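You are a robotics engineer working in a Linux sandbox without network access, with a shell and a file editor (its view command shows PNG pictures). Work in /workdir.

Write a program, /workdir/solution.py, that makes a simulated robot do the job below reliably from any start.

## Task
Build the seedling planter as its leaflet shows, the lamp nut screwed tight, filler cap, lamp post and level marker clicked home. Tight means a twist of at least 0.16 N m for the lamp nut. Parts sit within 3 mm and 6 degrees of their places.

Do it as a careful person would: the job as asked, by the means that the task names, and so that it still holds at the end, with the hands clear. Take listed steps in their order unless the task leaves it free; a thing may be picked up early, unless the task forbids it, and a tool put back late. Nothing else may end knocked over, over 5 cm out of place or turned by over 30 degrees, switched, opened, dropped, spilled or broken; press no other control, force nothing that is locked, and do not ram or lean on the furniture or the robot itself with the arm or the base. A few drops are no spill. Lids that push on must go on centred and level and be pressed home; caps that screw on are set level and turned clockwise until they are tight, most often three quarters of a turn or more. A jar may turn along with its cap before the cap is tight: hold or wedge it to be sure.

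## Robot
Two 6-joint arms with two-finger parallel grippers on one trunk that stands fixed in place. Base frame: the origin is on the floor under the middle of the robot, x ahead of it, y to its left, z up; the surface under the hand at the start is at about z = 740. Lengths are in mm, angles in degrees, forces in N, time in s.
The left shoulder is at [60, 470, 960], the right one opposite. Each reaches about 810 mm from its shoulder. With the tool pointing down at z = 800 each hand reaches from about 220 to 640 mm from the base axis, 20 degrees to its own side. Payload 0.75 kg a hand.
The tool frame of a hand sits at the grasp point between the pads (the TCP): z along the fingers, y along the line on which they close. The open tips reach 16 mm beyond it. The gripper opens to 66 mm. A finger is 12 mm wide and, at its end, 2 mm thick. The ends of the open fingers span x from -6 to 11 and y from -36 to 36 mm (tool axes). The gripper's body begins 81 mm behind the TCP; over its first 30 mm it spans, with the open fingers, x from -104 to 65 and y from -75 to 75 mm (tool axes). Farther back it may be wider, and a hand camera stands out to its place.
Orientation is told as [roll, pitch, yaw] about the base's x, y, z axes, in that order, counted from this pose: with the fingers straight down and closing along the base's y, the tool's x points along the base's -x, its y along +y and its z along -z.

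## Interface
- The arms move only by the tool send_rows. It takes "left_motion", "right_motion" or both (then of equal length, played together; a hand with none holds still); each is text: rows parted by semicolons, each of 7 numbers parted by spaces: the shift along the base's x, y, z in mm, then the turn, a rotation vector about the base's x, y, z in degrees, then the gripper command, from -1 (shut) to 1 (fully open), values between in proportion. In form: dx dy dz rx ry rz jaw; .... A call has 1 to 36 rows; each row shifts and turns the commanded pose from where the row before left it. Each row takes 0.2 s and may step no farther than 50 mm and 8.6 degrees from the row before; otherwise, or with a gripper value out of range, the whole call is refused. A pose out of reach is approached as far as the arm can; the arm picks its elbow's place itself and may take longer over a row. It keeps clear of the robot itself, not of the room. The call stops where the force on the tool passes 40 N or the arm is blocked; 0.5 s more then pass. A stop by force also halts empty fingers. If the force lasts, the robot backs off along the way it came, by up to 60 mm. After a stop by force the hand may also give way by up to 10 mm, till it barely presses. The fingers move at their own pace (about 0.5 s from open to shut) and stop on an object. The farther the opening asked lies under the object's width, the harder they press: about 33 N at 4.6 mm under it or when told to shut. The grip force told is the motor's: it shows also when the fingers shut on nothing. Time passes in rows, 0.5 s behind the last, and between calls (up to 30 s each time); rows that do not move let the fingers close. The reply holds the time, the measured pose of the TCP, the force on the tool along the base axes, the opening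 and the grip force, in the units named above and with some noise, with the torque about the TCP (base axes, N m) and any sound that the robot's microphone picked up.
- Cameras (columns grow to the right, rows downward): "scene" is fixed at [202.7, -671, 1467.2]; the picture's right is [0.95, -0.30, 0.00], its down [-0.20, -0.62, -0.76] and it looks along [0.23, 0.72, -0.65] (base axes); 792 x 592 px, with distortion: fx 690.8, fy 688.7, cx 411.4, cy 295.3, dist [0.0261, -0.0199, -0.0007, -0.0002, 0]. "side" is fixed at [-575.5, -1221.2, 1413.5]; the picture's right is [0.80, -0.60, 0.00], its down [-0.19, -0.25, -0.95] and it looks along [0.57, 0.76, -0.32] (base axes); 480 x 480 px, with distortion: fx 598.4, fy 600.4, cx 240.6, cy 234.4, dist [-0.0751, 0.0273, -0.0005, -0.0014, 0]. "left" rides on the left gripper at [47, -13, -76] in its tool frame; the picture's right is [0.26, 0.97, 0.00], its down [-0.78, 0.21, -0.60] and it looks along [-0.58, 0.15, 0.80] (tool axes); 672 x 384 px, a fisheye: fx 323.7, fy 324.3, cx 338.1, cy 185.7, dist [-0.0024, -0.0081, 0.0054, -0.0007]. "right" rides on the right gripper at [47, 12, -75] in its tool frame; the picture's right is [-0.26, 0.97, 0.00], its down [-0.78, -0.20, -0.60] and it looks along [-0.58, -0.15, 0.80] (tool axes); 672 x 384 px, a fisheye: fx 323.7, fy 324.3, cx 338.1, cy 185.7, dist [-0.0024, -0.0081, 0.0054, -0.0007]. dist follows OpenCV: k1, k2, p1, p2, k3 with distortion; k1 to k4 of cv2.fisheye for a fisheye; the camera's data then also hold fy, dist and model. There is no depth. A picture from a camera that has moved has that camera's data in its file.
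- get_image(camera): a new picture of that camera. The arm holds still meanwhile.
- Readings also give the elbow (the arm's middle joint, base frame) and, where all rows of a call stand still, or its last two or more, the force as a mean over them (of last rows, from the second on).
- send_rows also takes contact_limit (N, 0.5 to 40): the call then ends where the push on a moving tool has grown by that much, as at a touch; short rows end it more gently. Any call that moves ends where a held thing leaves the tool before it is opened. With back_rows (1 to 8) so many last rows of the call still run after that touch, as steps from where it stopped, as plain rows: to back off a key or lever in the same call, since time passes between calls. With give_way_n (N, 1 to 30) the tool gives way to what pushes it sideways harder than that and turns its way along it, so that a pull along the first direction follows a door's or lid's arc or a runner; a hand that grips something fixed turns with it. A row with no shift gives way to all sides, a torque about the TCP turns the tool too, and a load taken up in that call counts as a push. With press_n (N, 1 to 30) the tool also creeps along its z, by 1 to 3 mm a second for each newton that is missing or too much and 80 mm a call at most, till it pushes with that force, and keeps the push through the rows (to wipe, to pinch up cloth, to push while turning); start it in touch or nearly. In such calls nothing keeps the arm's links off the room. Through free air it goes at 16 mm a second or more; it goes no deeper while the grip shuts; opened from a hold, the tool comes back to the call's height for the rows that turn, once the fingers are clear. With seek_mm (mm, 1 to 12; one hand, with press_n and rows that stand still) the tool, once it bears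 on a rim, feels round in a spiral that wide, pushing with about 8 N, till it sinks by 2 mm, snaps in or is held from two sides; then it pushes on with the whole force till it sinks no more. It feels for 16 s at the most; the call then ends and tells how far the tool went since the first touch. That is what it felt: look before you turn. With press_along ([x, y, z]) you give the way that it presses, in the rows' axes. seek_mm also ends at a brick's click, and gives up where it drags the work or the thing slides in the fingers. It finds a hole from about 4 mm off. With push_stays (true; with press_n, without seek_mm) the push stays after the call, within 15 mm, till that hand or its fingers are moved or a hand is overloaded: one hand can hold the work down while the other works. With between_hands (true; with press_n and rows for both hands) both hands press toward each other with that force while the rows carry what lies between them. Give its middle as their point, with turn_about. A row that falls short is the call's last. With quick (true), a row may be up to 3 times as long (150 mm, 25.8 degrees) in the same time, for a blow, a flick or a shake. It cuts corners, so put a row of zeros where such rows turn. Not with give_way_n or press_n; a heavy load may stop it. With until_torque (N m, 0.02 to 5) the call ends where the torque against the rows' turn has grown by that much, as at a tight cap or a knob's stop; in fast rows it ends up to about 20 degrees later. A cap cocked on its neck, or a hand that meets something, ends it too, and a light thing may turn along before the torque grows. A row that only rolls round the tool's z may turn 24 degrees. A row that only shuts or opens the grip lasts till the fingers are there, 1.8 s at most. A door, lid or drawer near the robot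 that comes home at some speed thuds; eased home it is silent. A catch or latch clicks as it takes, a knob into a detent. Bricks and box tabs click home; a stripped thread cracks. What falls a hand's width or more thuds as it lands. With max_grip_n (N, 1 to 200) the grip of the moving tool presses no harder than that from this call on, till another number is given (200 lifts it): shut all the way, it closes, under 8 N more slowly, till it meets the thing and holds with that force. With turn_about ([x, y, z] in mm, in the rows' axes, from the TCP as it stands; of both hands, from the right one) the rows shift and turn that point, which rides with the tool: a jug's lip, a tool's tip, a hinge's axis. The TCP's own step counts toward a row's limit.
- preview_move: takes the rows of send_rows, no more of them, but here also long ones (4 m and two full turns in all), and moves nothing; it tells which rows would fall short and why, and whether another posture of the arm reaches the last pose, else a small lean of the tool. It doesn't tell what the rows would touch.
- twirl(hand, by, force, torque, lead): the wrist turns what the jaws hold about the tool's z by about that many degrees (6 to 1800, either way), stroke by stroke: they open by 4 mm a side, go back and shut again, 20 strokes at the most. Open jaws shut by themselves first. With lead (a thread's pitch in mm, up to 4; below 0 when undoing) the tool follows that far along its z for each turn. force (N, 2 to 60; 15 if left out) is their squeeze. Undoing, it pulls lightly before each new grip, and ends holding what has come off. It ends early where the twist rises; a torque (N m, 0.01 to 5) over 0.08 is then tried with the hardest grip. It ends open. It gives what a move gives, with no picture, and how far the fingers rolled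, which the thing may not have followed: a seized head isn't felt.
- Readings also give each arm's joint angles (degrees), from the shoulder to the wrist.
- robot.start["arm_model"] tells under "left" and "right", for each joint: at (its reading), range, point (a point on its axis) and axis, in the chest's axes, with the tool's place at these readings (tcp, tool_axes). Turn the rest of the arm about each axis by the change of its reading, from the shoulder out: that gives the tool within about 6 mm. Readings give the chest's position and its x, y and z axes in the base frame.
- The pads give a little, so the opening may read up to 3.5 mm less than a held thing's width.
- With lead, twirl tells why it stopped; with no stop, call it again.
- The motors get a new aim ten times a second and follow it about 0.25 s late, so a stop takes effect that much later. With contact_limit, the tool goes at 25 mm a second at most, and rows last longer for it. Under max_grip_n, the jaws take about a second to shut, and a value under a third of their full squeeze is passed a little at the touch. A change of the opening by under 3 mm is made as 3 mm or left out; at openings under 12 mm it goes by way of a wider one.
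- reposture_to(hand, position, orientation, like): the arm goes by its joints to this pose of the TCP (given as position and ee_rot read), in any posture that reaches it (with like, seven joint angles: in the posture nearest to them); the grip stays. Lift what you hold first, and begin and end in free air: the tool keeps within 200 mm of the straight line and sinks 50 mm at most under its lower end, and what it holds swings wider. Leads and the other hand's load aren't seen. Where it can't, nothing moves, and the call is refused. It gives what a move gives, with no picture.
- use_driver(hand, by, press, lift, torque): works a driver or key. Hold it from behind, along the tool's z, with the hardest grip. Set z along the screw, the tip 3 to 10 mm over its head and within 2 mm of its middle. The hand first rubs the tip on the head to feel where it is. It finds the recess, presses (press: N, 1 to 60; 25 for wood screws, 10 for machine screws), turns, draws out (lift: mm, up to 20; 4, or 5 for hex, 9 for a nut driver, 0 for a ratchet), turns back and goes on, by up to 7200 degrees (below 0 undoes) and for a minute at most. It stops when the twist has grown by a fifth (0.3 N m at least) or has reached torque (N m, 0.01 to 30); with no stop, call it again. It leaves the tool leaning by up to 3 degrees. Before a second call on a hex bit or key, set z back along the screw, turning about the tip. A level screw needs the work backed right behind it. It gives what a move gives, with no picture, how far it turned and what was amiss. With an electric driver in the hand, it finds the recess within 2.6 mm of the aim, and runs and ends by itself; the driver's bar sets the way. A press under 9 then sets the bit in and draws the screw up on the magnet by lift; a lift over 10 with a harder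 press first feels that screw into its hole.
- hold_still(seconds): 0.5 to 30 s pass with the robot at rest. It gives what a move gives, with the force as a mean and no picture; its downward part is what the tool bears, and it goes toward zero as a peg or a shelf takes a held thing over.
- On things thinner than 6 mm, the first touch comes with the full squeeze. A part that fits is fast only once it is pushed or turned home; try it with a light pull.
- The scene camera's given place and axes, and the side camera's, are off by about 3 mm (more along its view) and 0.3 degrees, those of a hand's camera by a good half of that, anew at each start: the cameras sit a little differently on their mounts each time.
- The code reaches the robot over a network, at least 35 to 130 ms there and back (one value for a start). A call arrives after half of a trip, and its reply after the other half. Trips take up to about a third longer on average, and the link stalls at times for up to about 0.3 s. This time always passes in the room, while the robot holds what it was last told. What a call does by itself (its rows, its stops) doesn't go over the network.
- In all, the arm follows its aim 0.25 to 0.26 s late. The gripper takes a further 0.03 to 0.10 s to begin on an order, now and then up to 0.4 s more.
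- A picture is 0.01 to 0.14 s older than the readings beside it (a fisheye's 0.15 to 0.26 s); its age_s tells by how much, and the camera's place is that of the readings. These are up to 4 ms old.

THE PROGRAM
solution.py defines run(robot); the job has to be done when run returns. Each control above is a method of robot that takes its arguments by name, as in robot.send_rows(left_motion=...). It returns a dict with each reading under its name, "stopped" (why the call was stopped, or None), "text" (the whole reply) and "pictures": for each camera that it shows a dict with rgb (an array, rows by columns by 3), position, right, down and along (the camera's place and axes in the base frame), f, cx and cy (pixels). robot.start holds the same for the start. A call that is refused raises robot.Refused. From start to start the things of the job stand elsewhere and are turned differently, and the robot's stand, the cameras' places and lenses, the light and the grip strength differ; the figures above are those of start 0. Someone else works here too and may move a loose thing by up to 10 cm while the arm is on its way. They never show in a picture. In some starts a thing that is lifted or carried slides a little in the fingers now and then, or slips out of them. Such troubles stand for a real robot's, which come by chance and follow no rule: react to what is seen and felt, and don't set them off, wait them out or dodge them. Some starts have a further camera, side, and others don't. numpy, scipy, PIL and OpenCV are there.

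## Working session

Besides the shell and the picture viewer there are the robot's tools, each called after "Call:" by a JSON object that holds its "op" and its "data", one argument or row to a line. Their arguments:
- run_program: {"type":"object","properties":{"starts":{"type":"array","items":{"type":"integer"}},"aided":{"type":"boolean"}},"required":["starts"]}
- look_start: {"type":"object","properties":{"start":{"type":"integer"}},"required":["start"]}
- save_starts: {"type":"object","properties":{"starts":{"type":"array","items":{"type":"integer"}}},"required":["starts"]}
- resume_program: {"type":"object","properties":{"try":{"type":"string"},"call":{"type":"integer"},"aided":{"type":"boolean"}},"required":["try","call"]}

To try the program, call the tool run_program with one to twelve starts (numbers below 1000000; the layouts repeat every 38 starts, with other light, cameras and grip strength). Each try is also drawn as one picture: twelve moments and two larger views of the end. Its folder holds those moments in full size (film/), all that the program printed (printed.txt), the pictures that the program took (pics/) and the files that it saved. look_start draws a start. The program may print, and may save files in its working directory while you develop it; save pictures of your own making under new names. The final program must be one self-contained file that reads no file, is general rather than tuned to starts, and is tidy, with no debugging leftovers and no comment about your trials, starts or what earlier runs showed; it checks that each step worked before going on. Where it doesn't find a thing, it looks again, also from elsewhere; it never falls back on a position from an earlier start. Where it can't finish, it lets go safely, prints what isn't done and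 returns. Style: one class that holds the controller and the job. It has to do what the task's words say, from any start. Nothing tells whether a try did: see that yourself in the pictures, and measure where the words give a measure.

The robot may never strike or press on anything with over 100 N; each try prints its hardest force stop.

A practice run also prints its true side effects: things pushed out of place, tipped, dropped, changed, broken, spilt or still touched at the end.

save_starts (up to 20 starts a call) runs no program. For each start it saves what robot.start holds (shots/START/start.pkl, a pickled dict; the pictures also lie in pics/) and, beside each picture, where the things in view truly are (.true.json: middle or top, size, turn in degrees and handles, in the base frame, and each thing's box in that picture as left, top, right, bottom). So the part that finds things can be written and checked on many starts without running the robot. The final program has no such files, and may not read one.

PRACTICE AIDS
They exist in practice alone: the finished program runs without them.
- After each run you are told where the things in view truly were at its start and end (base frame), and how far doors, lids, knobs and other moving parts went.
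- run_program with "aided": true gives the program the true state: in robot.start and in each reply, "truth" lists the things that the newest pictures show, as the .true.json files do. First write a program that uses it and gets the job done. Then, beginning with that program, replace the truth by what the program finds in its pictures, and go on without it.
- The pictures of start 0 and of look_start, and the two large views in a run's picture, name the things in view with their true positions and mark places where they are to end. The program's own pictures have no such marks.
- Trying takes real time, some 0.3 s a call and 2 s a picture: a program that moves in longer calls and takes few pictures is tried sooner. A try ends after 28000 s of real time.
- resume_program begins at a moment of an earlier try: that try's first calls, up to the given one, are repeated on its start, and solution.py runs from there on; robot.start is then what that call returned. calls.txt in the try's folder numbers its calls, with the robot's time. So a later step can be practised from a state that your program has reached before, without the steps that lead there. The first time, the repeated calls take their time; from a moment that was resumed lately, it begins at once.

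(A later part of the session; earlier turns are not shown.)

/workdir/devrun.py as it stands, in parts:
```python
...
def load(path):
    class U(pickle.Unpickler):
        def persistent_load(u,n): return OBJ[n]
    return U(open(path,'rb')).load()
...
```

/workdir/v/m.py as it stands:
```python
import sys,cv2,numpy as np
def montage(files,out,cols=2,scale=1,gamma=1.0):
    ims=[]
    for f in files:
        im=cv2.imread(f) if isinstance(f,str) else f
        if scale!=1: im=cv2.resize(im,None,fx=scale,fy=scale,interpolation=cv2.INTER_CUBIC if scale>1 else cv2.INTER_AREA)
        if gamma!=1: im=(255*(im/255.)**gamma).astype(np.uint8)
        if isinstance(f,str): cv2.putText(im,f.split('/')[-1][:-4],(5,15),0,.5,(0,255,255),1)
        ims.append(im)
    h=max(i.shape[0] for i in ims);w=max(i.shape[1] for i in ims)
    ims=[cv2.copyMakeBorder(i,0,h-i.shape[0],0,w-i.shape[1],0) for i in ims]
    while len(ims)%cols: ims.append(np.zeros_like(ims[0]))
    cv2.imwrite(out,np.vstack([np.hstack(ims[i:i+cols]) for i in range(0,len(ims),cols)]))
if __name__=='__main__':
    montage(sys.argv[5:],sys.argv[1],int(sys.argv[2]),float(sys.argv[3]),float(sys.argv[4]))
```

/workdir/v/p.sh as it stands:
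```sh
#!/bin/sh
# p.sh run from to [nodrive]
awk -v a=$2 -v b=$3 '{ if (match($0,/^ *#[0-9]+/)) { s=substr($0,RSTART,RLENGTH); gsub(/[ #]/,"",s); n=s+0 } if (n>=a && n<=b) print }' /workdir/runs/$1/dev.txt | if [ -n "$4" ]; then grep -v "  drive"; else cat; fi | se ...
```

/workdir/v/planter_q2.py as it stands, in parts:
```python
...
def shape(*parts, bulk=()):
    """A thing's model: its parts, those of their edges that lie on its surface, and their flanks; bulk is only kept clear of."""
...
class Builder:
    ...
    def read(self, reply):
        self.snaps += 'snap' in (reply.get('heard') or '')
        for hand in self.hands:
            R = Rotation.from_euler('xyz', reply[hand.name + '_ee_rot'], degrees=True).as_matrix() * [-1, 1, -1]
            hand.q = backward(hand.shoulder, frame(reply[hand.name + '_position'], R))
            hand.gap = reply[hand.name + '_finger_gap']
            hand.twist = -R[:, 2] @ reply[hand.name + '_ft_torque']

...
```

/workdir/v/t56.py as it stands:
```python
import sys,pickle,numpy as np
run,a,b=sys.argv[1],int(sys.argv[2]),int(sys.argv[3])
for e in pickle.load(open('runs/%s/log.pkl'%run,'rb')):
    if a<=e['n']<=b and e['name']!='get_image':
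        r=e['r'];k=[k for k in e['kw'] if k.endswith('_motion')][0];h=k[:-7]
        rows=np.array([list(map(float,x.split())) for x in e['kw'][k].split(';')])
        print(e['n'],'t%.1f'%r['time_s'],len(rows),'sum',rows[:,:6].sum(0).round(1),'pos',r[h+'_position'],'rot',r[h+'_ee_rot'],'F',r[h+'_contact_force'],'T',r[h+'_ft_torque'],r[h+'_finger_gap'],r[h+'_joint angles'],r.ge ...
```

View /workdir/v/a.png

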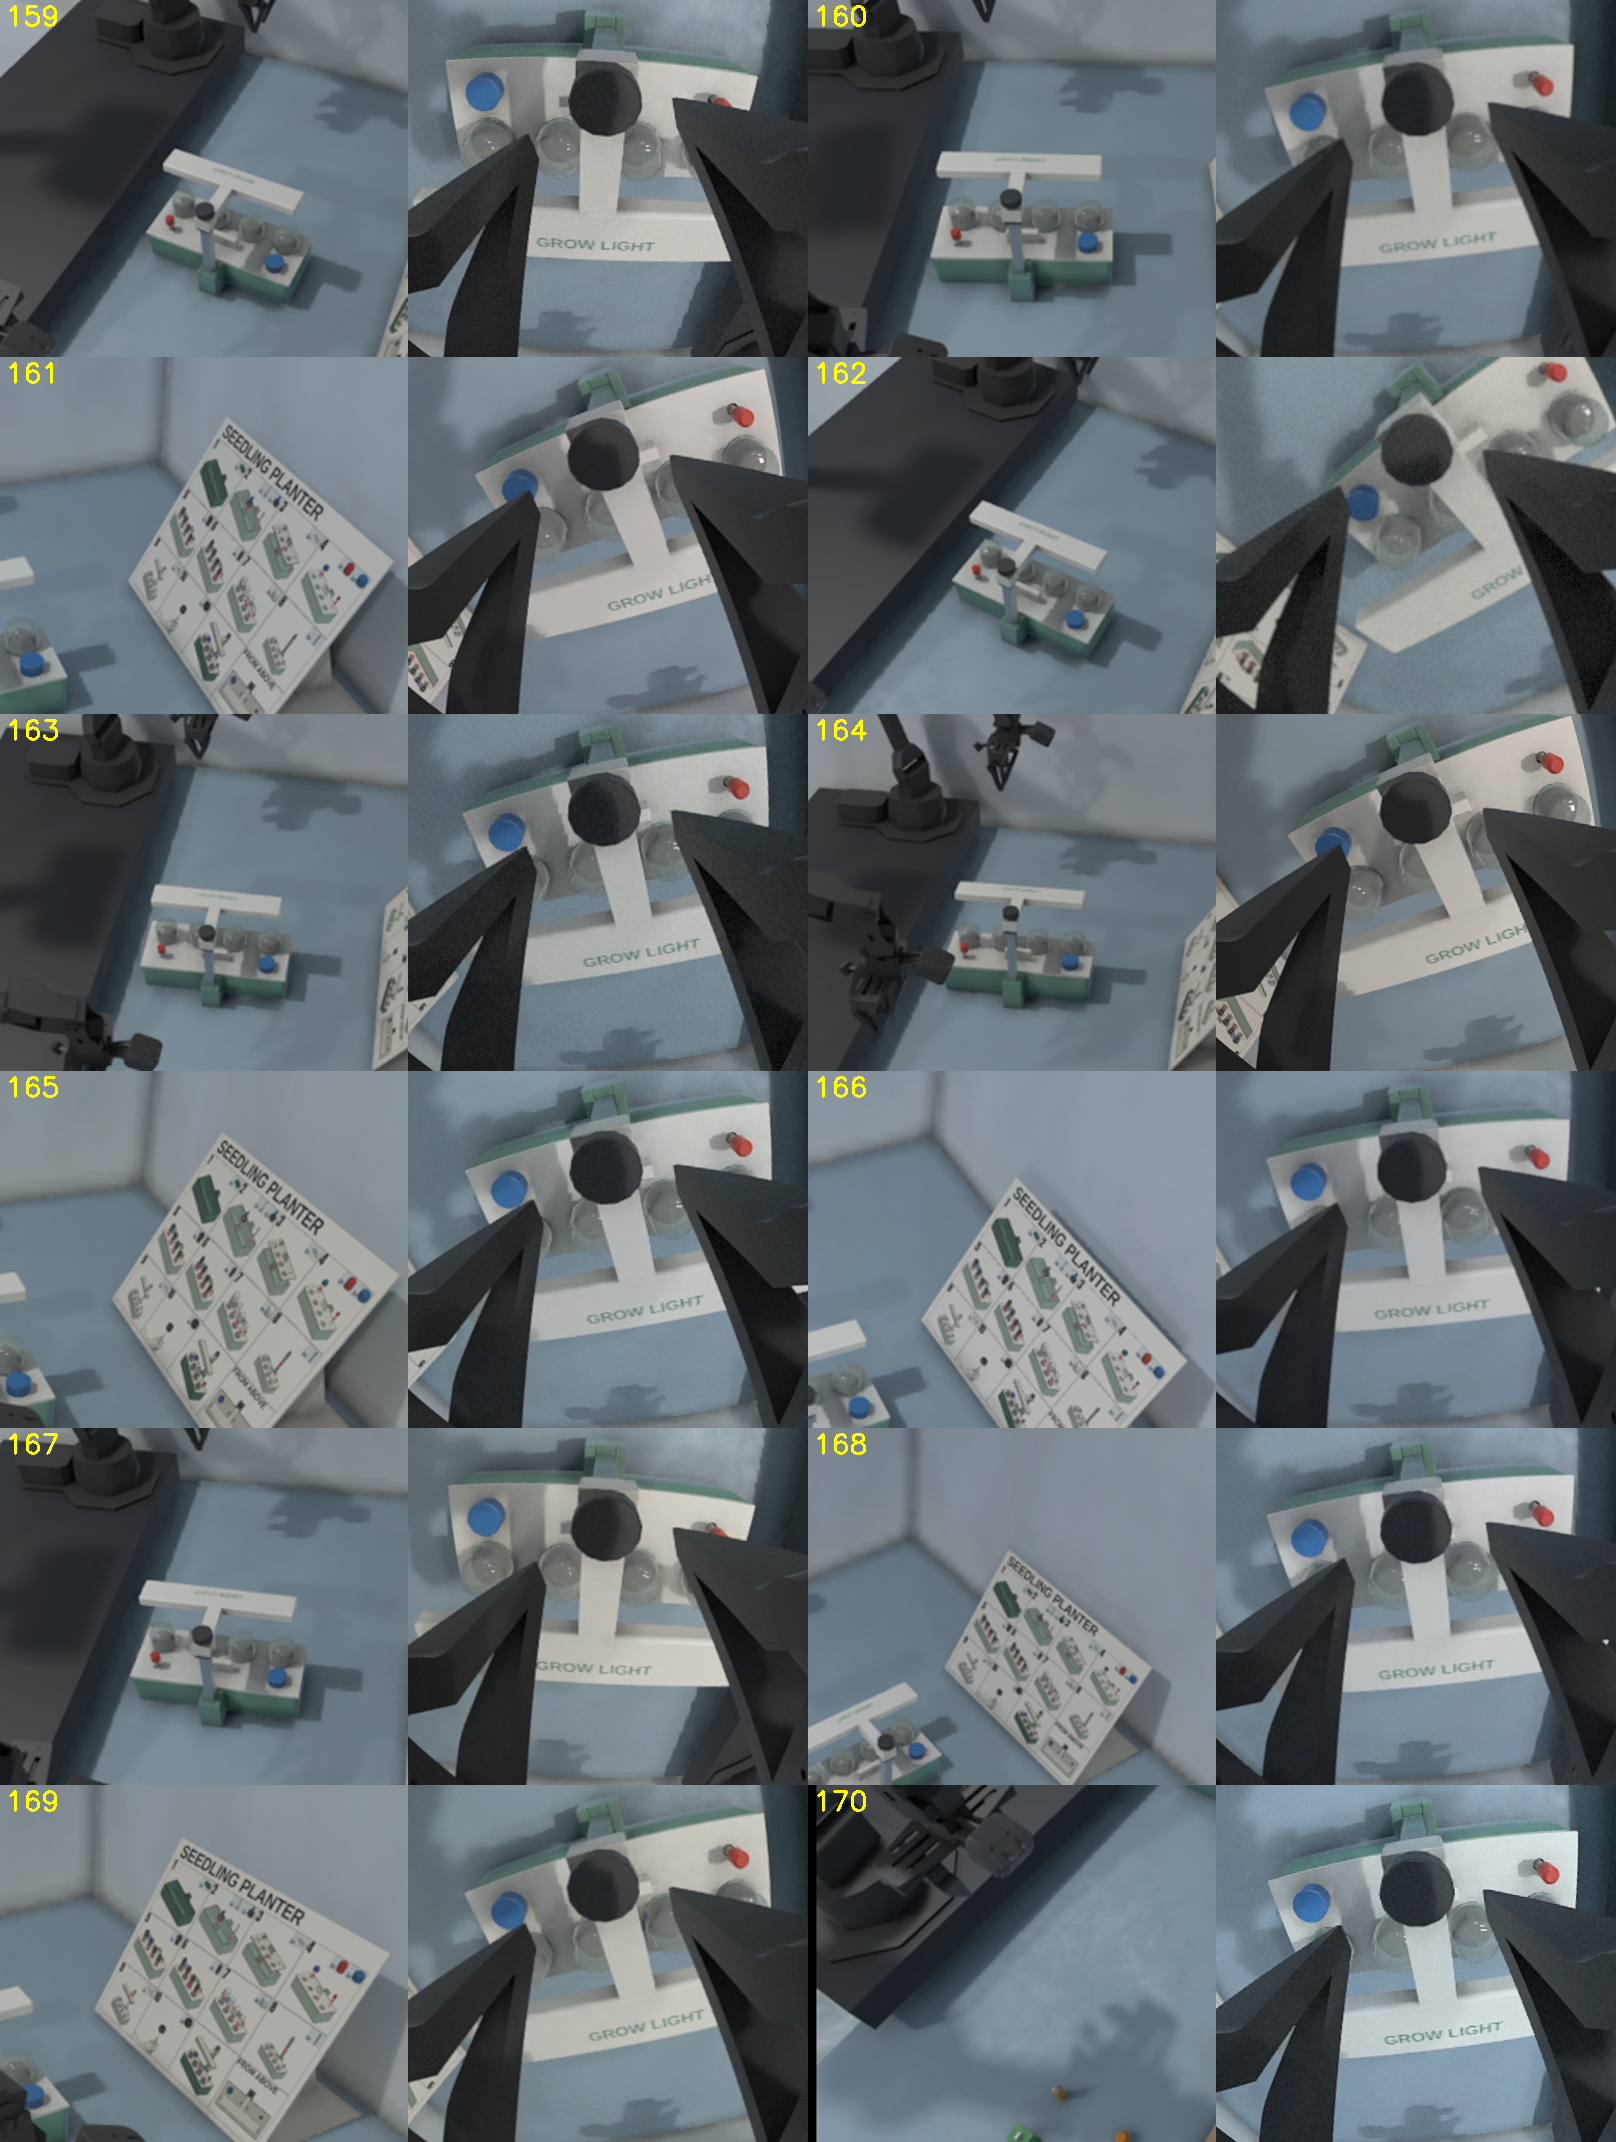

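```bash
cd /workdir; W=210 v/p.sh 055_start168 128 190 | grep -v "mv.*tcp \[[^]]*\] $" | head -70; echo; W=260 v/p.sh 055_start167 84 100; echo; W=200 v/p.sh 055_start161 196 215 1
```

```text
#130 grip 0 gap 33.1 F 22.1
#131 drive l 3 mv [0. -3.1 -0.2 0.6 3.2 -0.9] err [0. 0.16 0.05 -0.4 -0.09 0.59] tcp [-1. -0.5 -1.1] C F[-2.3, 2.1, -8.6] gap 33.1
#132 look l pump[1.00/0.69/80] d=[0. 0.5 1. -0.3 -0.2 0.6]
#134 look l pump[0.56/0.47/81] d=[-0.1 3.1 -3.6 2. -0.4 0.] trough[0.88/0.80/123] d=[0. -0.2 0. -0. 0.1 0.1]
#140 drive l 12 mv [0.1 7.8 -13.3 0.2 13.3 -1.2] err [-0.04 -1.06 -0.38 -0.02 0.29 -0.31] tcp [2.3 -3.5 13.1] C F[-17.5, 19.0, 8.8] gap 33.1
#141 look l pump[0.69/0.50/74] d=[-0.2 1.4 -1.5 0.8 0.1 -0.1] trough[0.88/0.77/109] d=[0.1 0. -0. 0. 0. 0.1]
#141 miss pump [-1. 2.8 7.4 1.1 0.3 0.1]
#143 look l pump[] d=[-0. -0. 0. -0. 0. 0.] trough[0.91/0.77/131] d=[0.2 -0.2 0. -0. 0. 0.1]
#145 drive l 12 mv [-2.5 1.5 -0.6 7.6 -0.4 -4.6] err [0.04 -0.88 -0.42 -0.04 0.15 0.17] tcp [3. -3.1 11.4] C F[-15.6, 20.4, 6.9] gap 33.1
#146 look l pump[] d=[0. -0.1 0.1 0. 0. 0.] trough[0.89/0.77/103] d=[-0.1 0.1 -0. 0. 0. -0.]
#146 miss pump [-1.3 0.7 7.5 0.3 0.3 -0.1]
#148 look l pump[] d=[-0. -0.1 -0.1 -0. -0. 0.] trough[0.90/0.81/134] d=[0.1 -0.1 0. -0. 0. -0.]
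#151 drive l 12 mv [2.6 0.7 2. -7.5 -2.5 4.4] err [-0.05 -1.06 0.01 -0.04 -0.22 -0.05] tcp [2.1 -3.6 11.2] C F[14.8, -19.2, -0.3] gap 33.1
#152 look l pump[] d=[0.1 0.1 0.1 -0. 0. 0.] trough[0.87/0.79/106] d=[-0.1 -0.1 -0. 0. -0. 0.]
#152 miss pump [-0.4 1.7 7.3 0.4 0.3 0.]
#154 look l pump[] d=[0. 0. -0.3 -0. -0. -0.] trough[0.92/0.78/129] d=[0.1 -0.1 0. 0. 0. 0.]
#157 drive l 12 mv [0.1 7.9 -13.2 0.2 12.9 -1.3] err [0.03 -1.04 0.01 -0.03 -0.22 -0.21] tcp [2.8 -2.9 11.] C F[-16.9, 18.6, 10.9] gap 33.1
#158 look l pump[] d=[0. -0.1 0.3 0. 0. 0.] trough[0.89/0.72/103] d=[-0.1 0.1 -0. -0. -0. -0.]
#158 miss pump [-1.3 0.6 7.2 0.4 0.3 0.3]
#160 look l pump[] d=[-0.1 0.1 -0.2 -0. 0. 0.] trough[0.91/0.76/134] d=[0.2 -0.2 0. 0. 0. -0.]
#162 drive l 12 mv [-2.5 1.2 -0.2 7.6 -0.7 -4.3] err [0.03 -0.81 -0.36 -0.06 0.03 -0.06] tcp [2.8 -3.2 10.5] C F[-16.3, 20.5, 8.4] gap 33.1
#163 look l pump[0.63/0.50/76] d=[-0.1 1.6 -0.5 0.6 0.5 -0.1] trough[0.89/0.77/105] d=[-0.1 0.1 -0. -0. 0. 0.]
#163 miss pump [-1.2 2.6 5.9 0.9 0.7 -0.1]
Trouble: the pump does not go in.
#163 SET DOWN pump (342.0,140.0,740.0 y180.0 l0.0)
#165 look l pump[] d=[0.2 -1.7 0.7 -0.6 -0.4 0.1]
#166 drive l 4 mv [-0. 2.5 0.8 -1.1 -4.3 1.4] err [0.06 -0.48 -0.14 -0.31 0.06 0.35] tcp [1.4 -2. 4.2] C F[3.3, -2.7, 13.5] gap 33.1
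#167 grip 51 gap 51.1 F 0.1
#168 drive l 5 mv [0.3 -6.3 -0.2 1.7 6.9 -1.5] err [0.04 -0.21 0.08 -0.09 -0.12 -0.01] tcp [0.4 -0.2 1.3] C F[-1.0, 1.3, -8.4] gap 51.1
#168 PICK pump (343.6,137.7,740.0 y179.9 l0.0) left cost 0.2 tilt 10 [-47. 31. 17. -9. 34. -123.]
#170 look l pump[0.89/0.61/100] d=[0.3 -6.2 0.1 0. 0. 0.1]
#172 look l pump[0.88/0.75/104] d=[-0.1 -0.2 0. -0. 0. 0.]
#176 grip 0 gap 33.1 F 23.0
#177 drive l 3 mv [0. -3.1 -0.2 0.9 3.2 -1.1] err [-0.03 0.01 -0.07 0.3 -0.29 -0.49] tcp [1.3 -0.7 0.3] C F[1.7, -0.8, -9.1] gap 33.1
#178 look l pump[0.89/0.62/79] d=[0.2 0.5 0.9 -0.4 -0.5 0.2]
#180 look l pump[] d=[-0.3 -0.1 0.6 -0. -0.1 0.] trough[0.88/0.77/142] d=[0.2 -0.1 -0. -0. 0. -0.]
#185 drive l 12 mv [0.2 7.3 -12.1 0.6 12.6 -1.5] err [0.05 -0.77 0.43 -0.23 -0.39 -0.12] tcp [1. -1.4 6.] C F[-17.3, 18.8, 5.1] gap 33.1
#186 look l pump[] d=[-0.2 0.2 -0.5 -0. -0. -0.] trough[0.75/0.76/84] d=[0.3 -0.4 0. 0. 0. 0.1]
#186 miss pump [0.3 -0.3 1.4 0. -0.2 0.2]
#187 drive l 4 mv [-0. 0.6 0.1 0.2 -0.2 0.1] err [0.07 -0.41 -0.37 -0.2 0.14 -0.1] tcp [1.9 -2.1 6.3] C F[6.1, -6.8, 8.6] gap 33.1
#187 miss pump [-0.5 0.4 1.4 0.1 -0.1 0.2]
#188 grip 43 gap 43.0 F 0.1
#189 drive l 5 mv [0.3 -5. 0.9 0.8 4.7 -0.5] err [0.04 -0.11 0.2 0.18 -0.35 -0.01] tcp [1.1 0.3 0.2] C F[14.2, -16.9, -6.0] gap 43.0
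#190 look l pump[0.83/0.72/78] d=[-0.2 -0.3 0.2 -0.2 0.1 0.1] trough[0.96/0.77/136] d=[0.3 -0.1 -0. -0. 0. 0.]
#190 miss pump [-0.4 -0.1 0.2 -0.2 0. 0.]
#190 CHECKPOINT fit_in float t=312 real 484
#190 PICK float (263.6,157.2,740.1 y-0.0 l0.0) left cost 0.0 tilt 0 [-58. 23. 26. 2. 39. -143.]

#84 drive r 28 mv [24.4 82.4 -92.8 -5. 4.1 -157.5] err [-0.01 -0.22 -0.01 -0.15 0.37 -0.02] tcp [-0.2 -1. 2.3] 
#85 look r trough[0.78/0.84/182] d=[0.1 -0.1 0. 0. 0. 0.1]
#86 drive r 4 mv [-0.1 2.3 1.2 -0.2 -4. 0.1] err [-0.15 0.34 -0.53 0.05 0.53 -0.14] tcp [0.5 -1.6 -0.9] 
#87 drive r 4 mv [0. 1.6 0.4 -0.3 -2.6 0.3] err [0.07 -0.48 0.99 -0.27 -0.75 0.25] tcp [-0.1 -0.2 0.1] 
#88 drive r 1 mv [-0.1 0.8 -1.1 0.2 0.5 -0.2] err [0.08 -0.32 0.55 0.05 -0.38 0.23] tcp [-0.7 0.8 0.5] 
#89 drive r 1 mv [-0.1 0.3 -0.6 -0.1 0.4 -0.2] err [-0.01 -0.17 0.28 0.06 -0.28 -0.36] tcp [0.1 0.3 0.3] 
#90 grip 0 gap 5.9 F 26.0
#91 drive r 19 mv [35. -8.3 16.5 -0.7 7.9 107.6] err [-1.32 -0.02 -0.13 -0.96 -0.36 -1.12] tcp [15.4 -3.5 1.1] C F[4.7, -10.2, 3.8] gap 5.9
#92 drive r 1 mv [2.6 0. 0.3 1.9 0.7 2.2] err [-2.41 -0.21 0.15 -2.18 -0.94 -1.17] tcp [29.4 -6.8 1.9] C F[22.1, 23.6, 7.6] gap 6.1
 #93 send_rows ["right hand out of reach, approached as far as the arm can: row 1 (row 1: the arm can't take that pose from this posture; short by 0.0 mm and 3.0 degrees)"]
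#93 grip 30 gap 30.0 F 0.0
#94 drive r 5 mv [0.4 -2.2 -4.5 0.8 6. -0.6] err [3.34 -0.65 4.63 0.11 -3.01 3.47] tcp [-32.9 2.1 -16.9] C F[0.1, 1.8, -7.9] gap 30.0
 #95 send_rows STOP stopped in row 2 (right hand): the arm was blocked (arm near the robot's body); the commanded pose is now the measured one ["right hand out of reach, approached as far as the arm can: row 1 (row 1: the arm would meet the robot's body; short
Trouble: the right hand was held up.
#95 PICK trough (402.1,65.1,740.0 y-160.2 l0.0) left cost 0.0 tilt 0 [-66. 40. -9. 2. 59. 4.]
#96 drive r 19 mv [-62.7 -74.2 73.6 6.8 -7.2 46.4] err [-0.64 0.25 -0.44 0.4 0.04 -0.74] tcp [2.2 -0.8 1.1] 
#97 drive l 15 mv [-52.9 57.6 -46.4 -0. -10.5 17.1] err [-0.24 0.16 -0.1 0.29 0.01 -0.34] tcp [-1. -0.7 -0.9] 
#98 look l trough[1.00/0.90/178] d=[12.5 -7.3 -0. -0. 0. 1.5]
#99 drive l 3 mv [-1.2 -0.9 1.5 -0.3 -0.7 -2.6] err [-0.09 0.9 -0.14 0.18 0.24 0.16] tcp [-0.8 1.6 -7.] 
#100 look l trough[0.75/0.89/182] d=[-0.7 0.5 0. -0. 0. -0.1]

#197 grip 30 gap 29.3 F 0.1
#198 PICK deck (543.1,259.7,740.0 y0.2 l0.0) left cost 0.3 tilt 0 [-24. 45. -13. 7. 57. -23.]
#200 look l deck[0.94/0.96/156] d=[-0.4 -0.6 0.2 -0. -0.1 -0.2]
#207 grip 0 gap 11.5 F 31.1
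#209 look l deck[0.98/0.86/58] d=[0.5 -0.1 0.1 -0.1 -0.2 0.]
#211 look l deck[] d=[0.2 1.1 1.6 0.1 -0.1 0.1] trough[1.00/0.78/17] d=[-0.1 -0.9 -0. -0. 0. -0.]
#214 look l deck[] d=[0.1 0. 0. 0. -0. -0.] trough[0.89/0.56/46] d=[-0.2 -0.2 -0. 0. 0. 0.]
#214 miss deck [1.7 -1.6 17. -0.4 -0.5 0.2]
#215 miss deck [0.5 0.2 -0.7 -0. -0. 0.]
```

```bash
cd /workdir; ls runs/055_start168/ov | grep jpg | tr '\n' ' ' | cut -c1-400; python v/m.py v/a.png 3 0.8 0.75 runs/055_start168/ov/{137,140,143,146,158,163}.jpg runs/055_start161/ov/193.jpg  2>&1 | tail -1
```

```text
002.jpg 004.jpg 007.jpg 009.jpg 011.jpg 013.jpg 015.jpg 018.jpg 020.jpg 022.jpg 024.jpg 026.jpg 029.jpg 031.jpg 033.jpg 035.jpg 040.jpg 046.jpg 048.jpg 054.jpg 061.jpg 063.jpg 068.jpg 077.jpg 079.jpg 084.jpg 095.jpg 098.jpg 105.jpg 107.jpg 112.jpg 124.jpg 126.jpg 132.jpg 134.jpg 141.jpg 143.jpg 146.jpg 148.jpg 152.jpg 154.jpg 158.jpg 160.jpg 163.jpg 165.jpg 170.jpg 172.jpg 178.jpg 180.jpg 186.jpg 
```

```bash
cd /workdir; python v/m.py v/a.png 2 1.1 0.75 runs/055_start168/ov/{132,134,141,163}.jpg runs/055_start161/ov/{193,211}.jpg; python v/t56.py runs/055_start167 90 96 2>&1 | cut -c1-260; python - <<'E'
import pickle
L=pickle.load(open('/workdir/runs/055_start167/log.pkl','rb'))
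for l in L[89:96]:
    r=l['r'];print(l['n'],r.get('right_position'),r.get('right_ee_rot'),r.get('right_joint angles'),r.get('right_contact_force'),[x for x in r.get('text','').split('\n') if 'reach' in x or 'stop' in x])
E
```

```text
Traceback (most recent call last):
  File "/workdir/v/t56.py", line 3, in <module>
    for e in pickle.load(open('runs/%s/log.pkl'%run,'rb')):
                         ~~~~^^^^^^^^^^^^^^^^^^^^^^^^^^^^
FileNotFoundError: [Errno 2] No such file or directory: 'runs/runs/055_start167/log.pkl'
90 [566.5, -111.2, 797.8] [1.4, 11.0, -178.7] [37.8, 63.9, 0.0, 34.7, -8.0, 73.5, -141.6] [-7.0, -4.7, 4.8] []
91 [264.1, 34.3, 799.2] [-3.1, 11.7, 108.4] [71.4, 55.7, 0.0, 50.9, -9.7, 81.1, -35.2] [4.7, -10.2, 3.8] []
92 [262.7, 34.1, 799.0] [-3.5, 11.8, 107.6] [71.7, 55.5, 0.0, 51.3, -9.9, 80.9, -34.1] [22.1, 23.6, 7.6] []
93 [262.9, 34.0, 798.9] [-3.6, 11.8, 107.6] [71.7, 55.5, 0.0, 51.4, -9.9, 80.8, -34.1] [3.4, 6.1, 0.5] ["right hand out of reach, approached as far as the arm can: row 1 (row 1: the arm can't take that pose from this posture; short by 0.0 mm and 3.0 degrees)"]
94 [226.1, 43.0, 826.2] [-3.4, 11.4, 107.8] [75.4, 52.6, 0.0, 51.5, -9.0, 83.8, -31.2] [0.1, 1.8, -7.9] []
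95 [224.6, 42.6, 825.4] [-3.4, 11.4, 107.8] [75.5, 52.4, 0.0, 52.1, -9.0, 83.5, -31.0] [-4.0, -15.6, -1.5] ["right hand out of reach, approached as far as the arm can: row 1 (row 1: the arm would meet the robot's body; short by 5.0 mm and 0.0 degrees)", 'stops so far: 1', "stopped in row 2 (right hand): the arm was blocked (arm near the robot's body); the commanded pose is now the measured one"]
96 [292.7, -426.0, 990.1] [-1.7, -0.4, -2.0] [12.2, -21.5, 0.0, 125.3, -1.8, 76.3, 14.6] [10.7, 3.1, 2.1] ['stops so far: 1']
```

View /workdir/v/a.png

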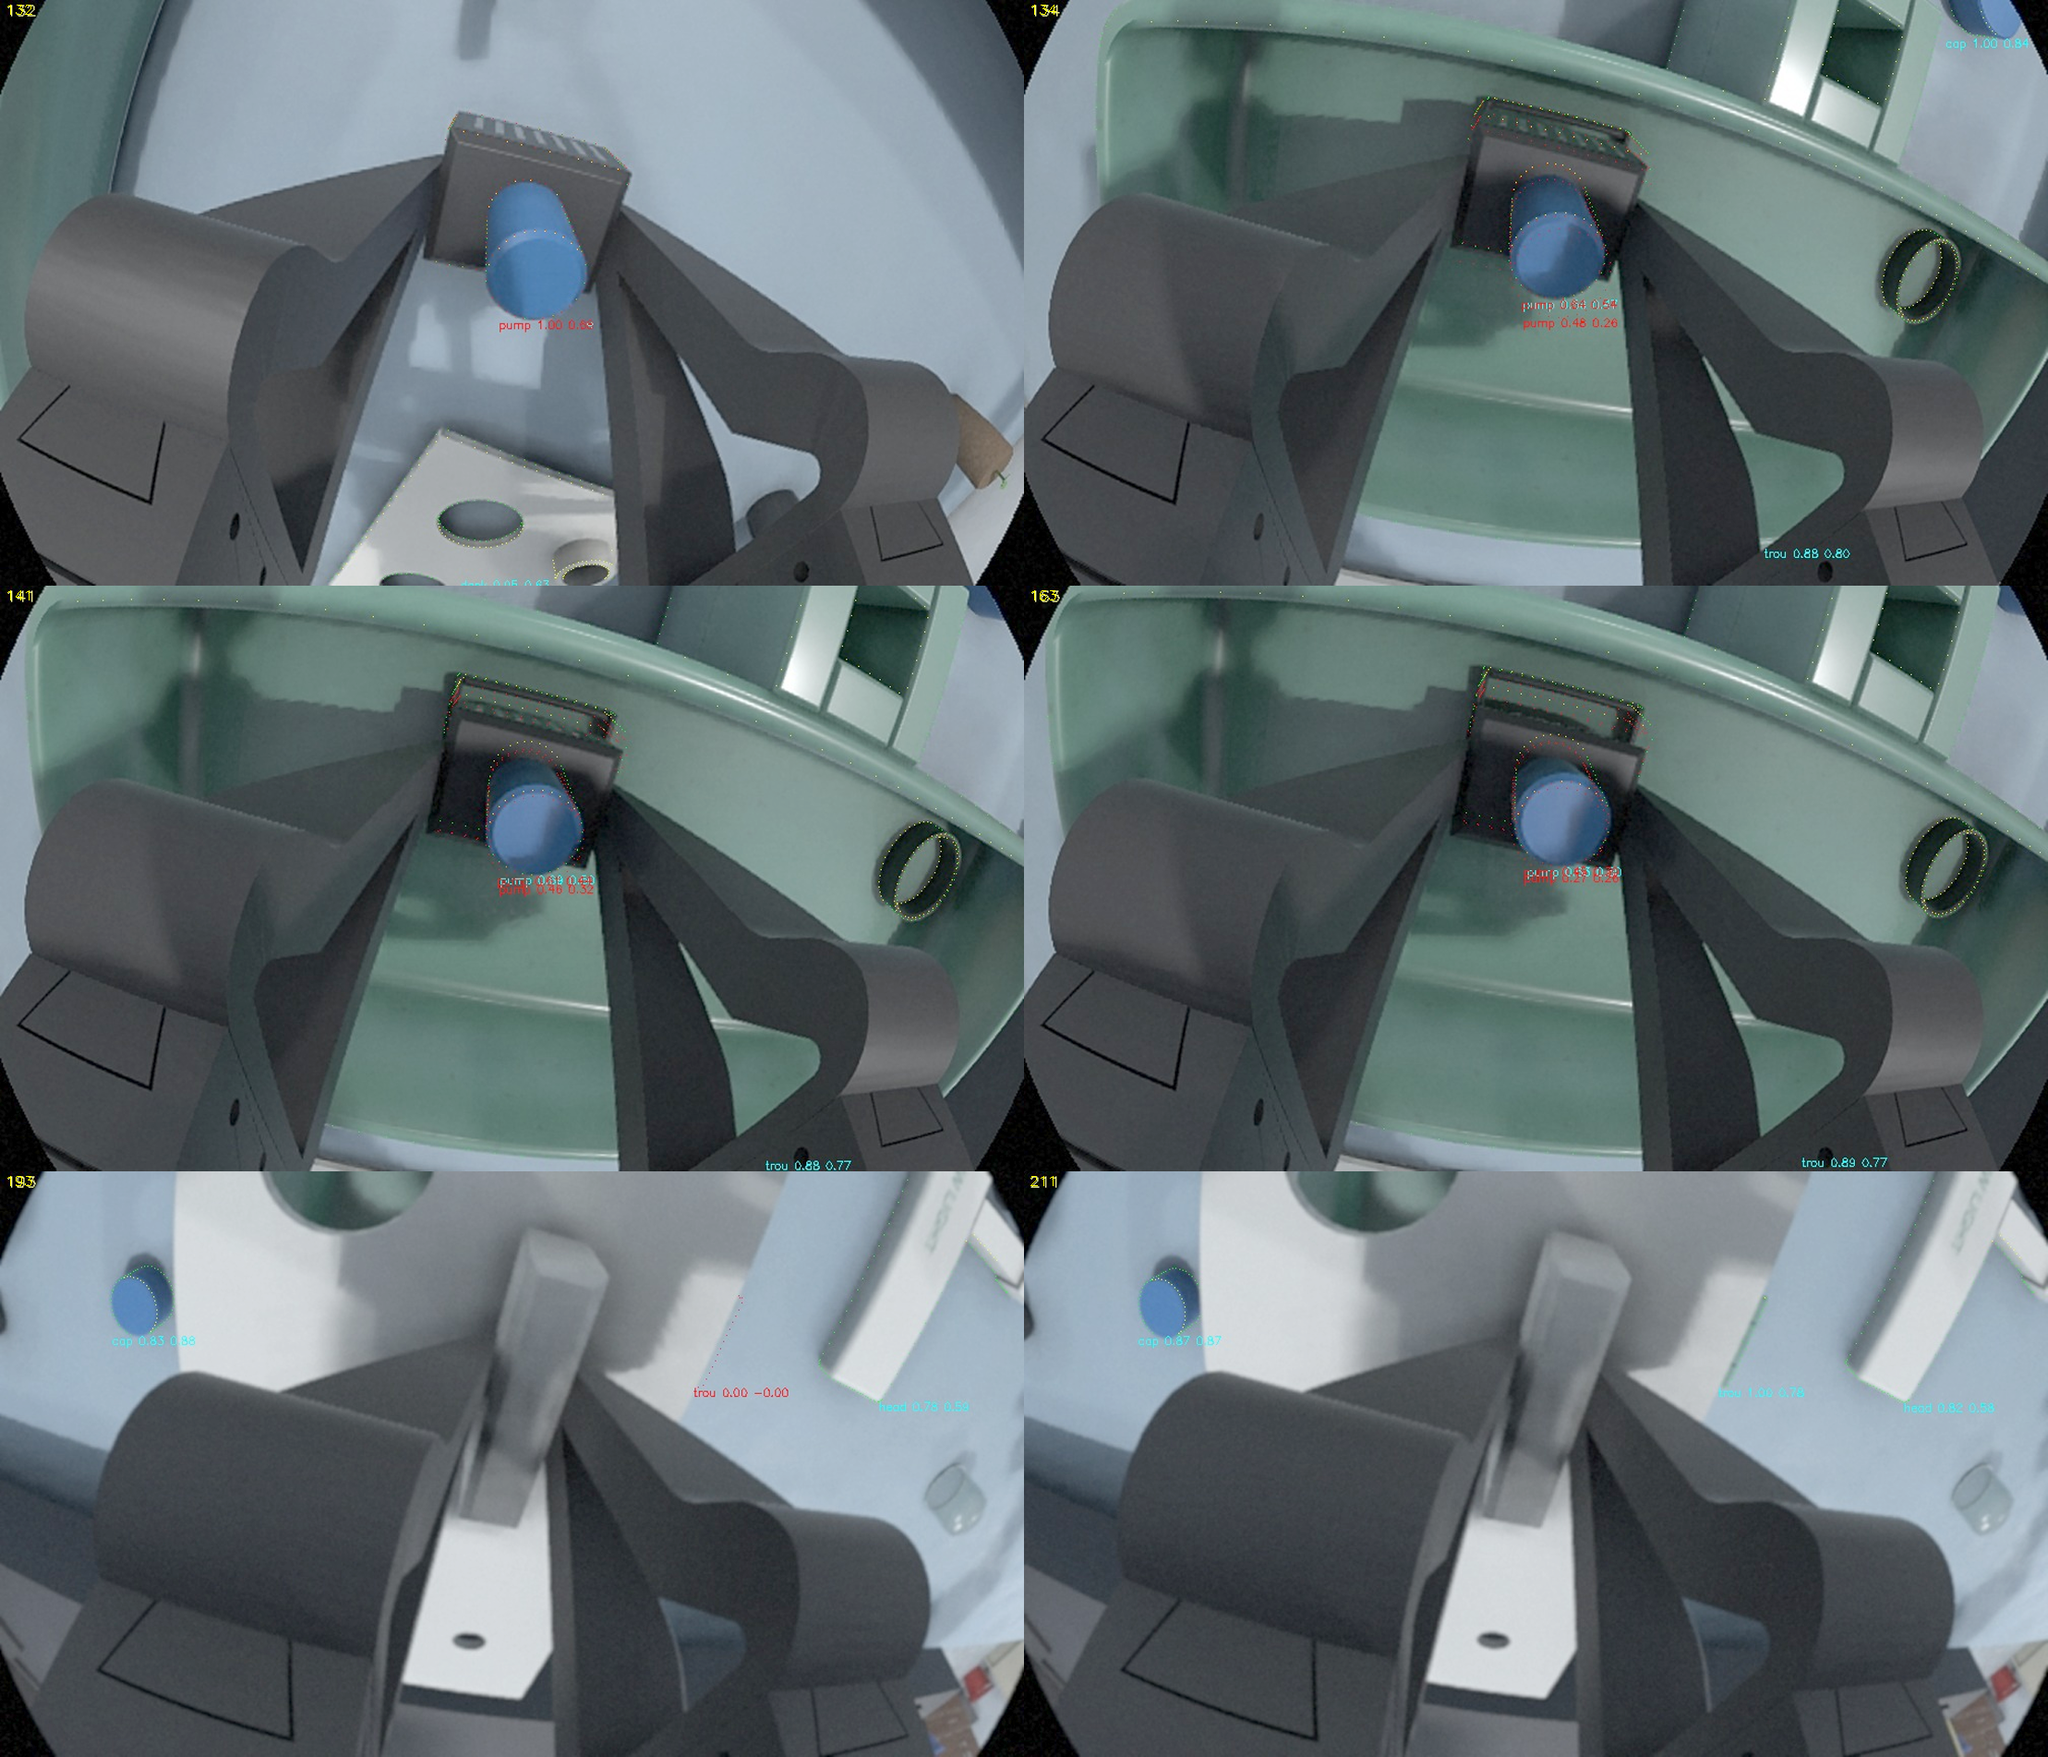

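```bash
cd /workdir; grep "PICK\|SET DOWN" runs/055_start167/dev.txt | head -14 | cut -c1-100; grep -A12 "CHECKPOINT fit_in pump" runs/055_start169/dev.txt | grep look | cut -c1-60; for k in 159 164 166 169 162; do grep "miss pump" runs/055_start$k/dev.txt | head -1;grep "PICK pump" runs/055_start$k/dev.txt | tail -1; done; python - <<'E'
import cv2,numpy as np,re,glob
t=[]
for k in (159,162,164,166,169,170):
    s=open('/workdir/runs/055_start%d/dev.txt'%k).read();s=s[s.index('fit_in pump'):]
    n=int(re.search(r'#(\d+)  look . pump\S* d=\[[^]]*\] trough',s).group(1))
    im=cv2.imread('/workdir/runs/055_start%d/ov/%03d.jpg'%(k,n));h,w=im.shape[:2]
    im=cv2.resize(im[:int(h*.6),int(w*.33):int(w*.67)],(400,400));im=(255*(im/255)**.6).astype(np.uint8);cv2.putText(im,str(k),(5,25),0,.9,(0,255,255),2);t.append(im)
a=cv2.resize(cv2.imread('/workdir/runs/055_start167/ov/098.jpg'),(1200,686))
cv2.imwrite('/workdir/v/a.png',np.vstack([np.hstack(t[:3]),np.hstack(t[3:]),a]))
E
```

```text
#42 PICK pump (348.1,102.3,740.0 y117.4 l0.1) left cost 0.0 tilt 0 [-52.  39.  -0.   2.  51. -80.]
#51 SET DOWN pump (262.0,160.0,740.0 y117.4 l0.0)
#56 PICK float (413.2,69.1,740.0 y0.0 l0.0) left cost 0.0 tilt 0 [-49.  49. -24.   2.  65. -50.]
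#64 SET DOWN float (342.0,180.0,740.0 y0.0 l0.0)
#69 PICK cap (429.6,130.0,740.1 y-0.0 l0.0) left cost 0.0 tilt 0 [-43.  46. -12.   2.  56.   1.]
#77 SET DOWN cap (262.0,240.0,740.0 y-0.0 l0.0)
#82 PICK trough (575.0,30.2,740.0 y-87.2 l0.3) right cost 1.1 tilt 10 [  38.   64.  -56.   -8.   74.
#95 PICK trough (402.1,65.1,740.0 y-160.2 l0.0) left cost 0.0 tilt 0 [-66.  40.  -9.   2.  59.   4.]
#110 PICK trough (387.3,69.4,739.9 y-159.8 l0.1) left cost 0.2 tilt 10 [-41.  41. -10.  12.  55. -67
#123 PICK pump (261.7,159.9,740.0 y117.9 l0.0) left cost 0.4 tilt 10 [-52.  27.  25. -13.  41. -69.]
#144 PICK float (340.9,180.0,740.1 y0.0 l0.1) left cost 0.0 tilt 0 [ -46.   27.   18.    2.   44. -1
#166 PICK deck (475.5,294.0,739.8 y-3.4 l0.1) left cost 0.4 tilt 10 [-20.  41.  -5.  -1.  63. -16.]
#185 PICK marker (421.3,-101.7,740.4 y0.0 l0.0) right cost 0.0 tilt 0 [ 47.  48. -17.  -2.  59. -71.
#207 PICK cap (262.8,239.6,740.0 y-0.1 l0.1) left cost 1.0 tilt 20 [-55.  30.  24.  11.  54.  13.]
#114  look l pump[0.76/0.61/104] d=[ 0.2 -0.2 -0.   0.  -0. 
#120  look l pump[0.95/0.48/76] d=[-0.2 -0.2  0.1  0.   0.2 
#123  look l pump[] d=[ 0.1 -0.7  0.1 -0.   0.  -0. ] trough
#131  miss pump [ 0.9 -0.6 -0.1 -0.3 -0.1  0.1]
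#111 PICK pump (262.2,158.2,740.0 y98.8 l0.0) left cost 0.4 tilt 10 [-52.  28.  21. -13.  44. -56.]
#138  miss pump [-0.2  0.   1.5 -0.   0.1  0.2]
#121 PICK pump (262.1,160.3,740.0 y0.8 l0.0) left cost 0.6 tilt 10 [ -53.   23.   33.  -13.   28. -133.]
#130  miss pump [-0.8  0.3  0.5  0.  -0.1 -0.4]
#112 PICK pump (263.7,160.3,739.9 y112.4 l0.0) left cost 0.6 tilt 10 [-62.  26.  26.  12.  39.  82.]
#127  miss pump [-0.1  0.7  0.3  0.3  0.3  0.1]
#112 PICK pump (263.0,158.2,740.0 y103.6 l0.0) left cost 0.5 tilt 10 [-63.  25.  28.  18.  37.  90.]
#122  miss pump [ 0.8 -0.6  0.5 -0.4 -0.4  0. ]
#105 PICK pump (418.2,184.0,740.0 y111.7 l0.1) left cost 0.4 tilt 10 [-35.  40.  -3. -12.  59. -50.]
```

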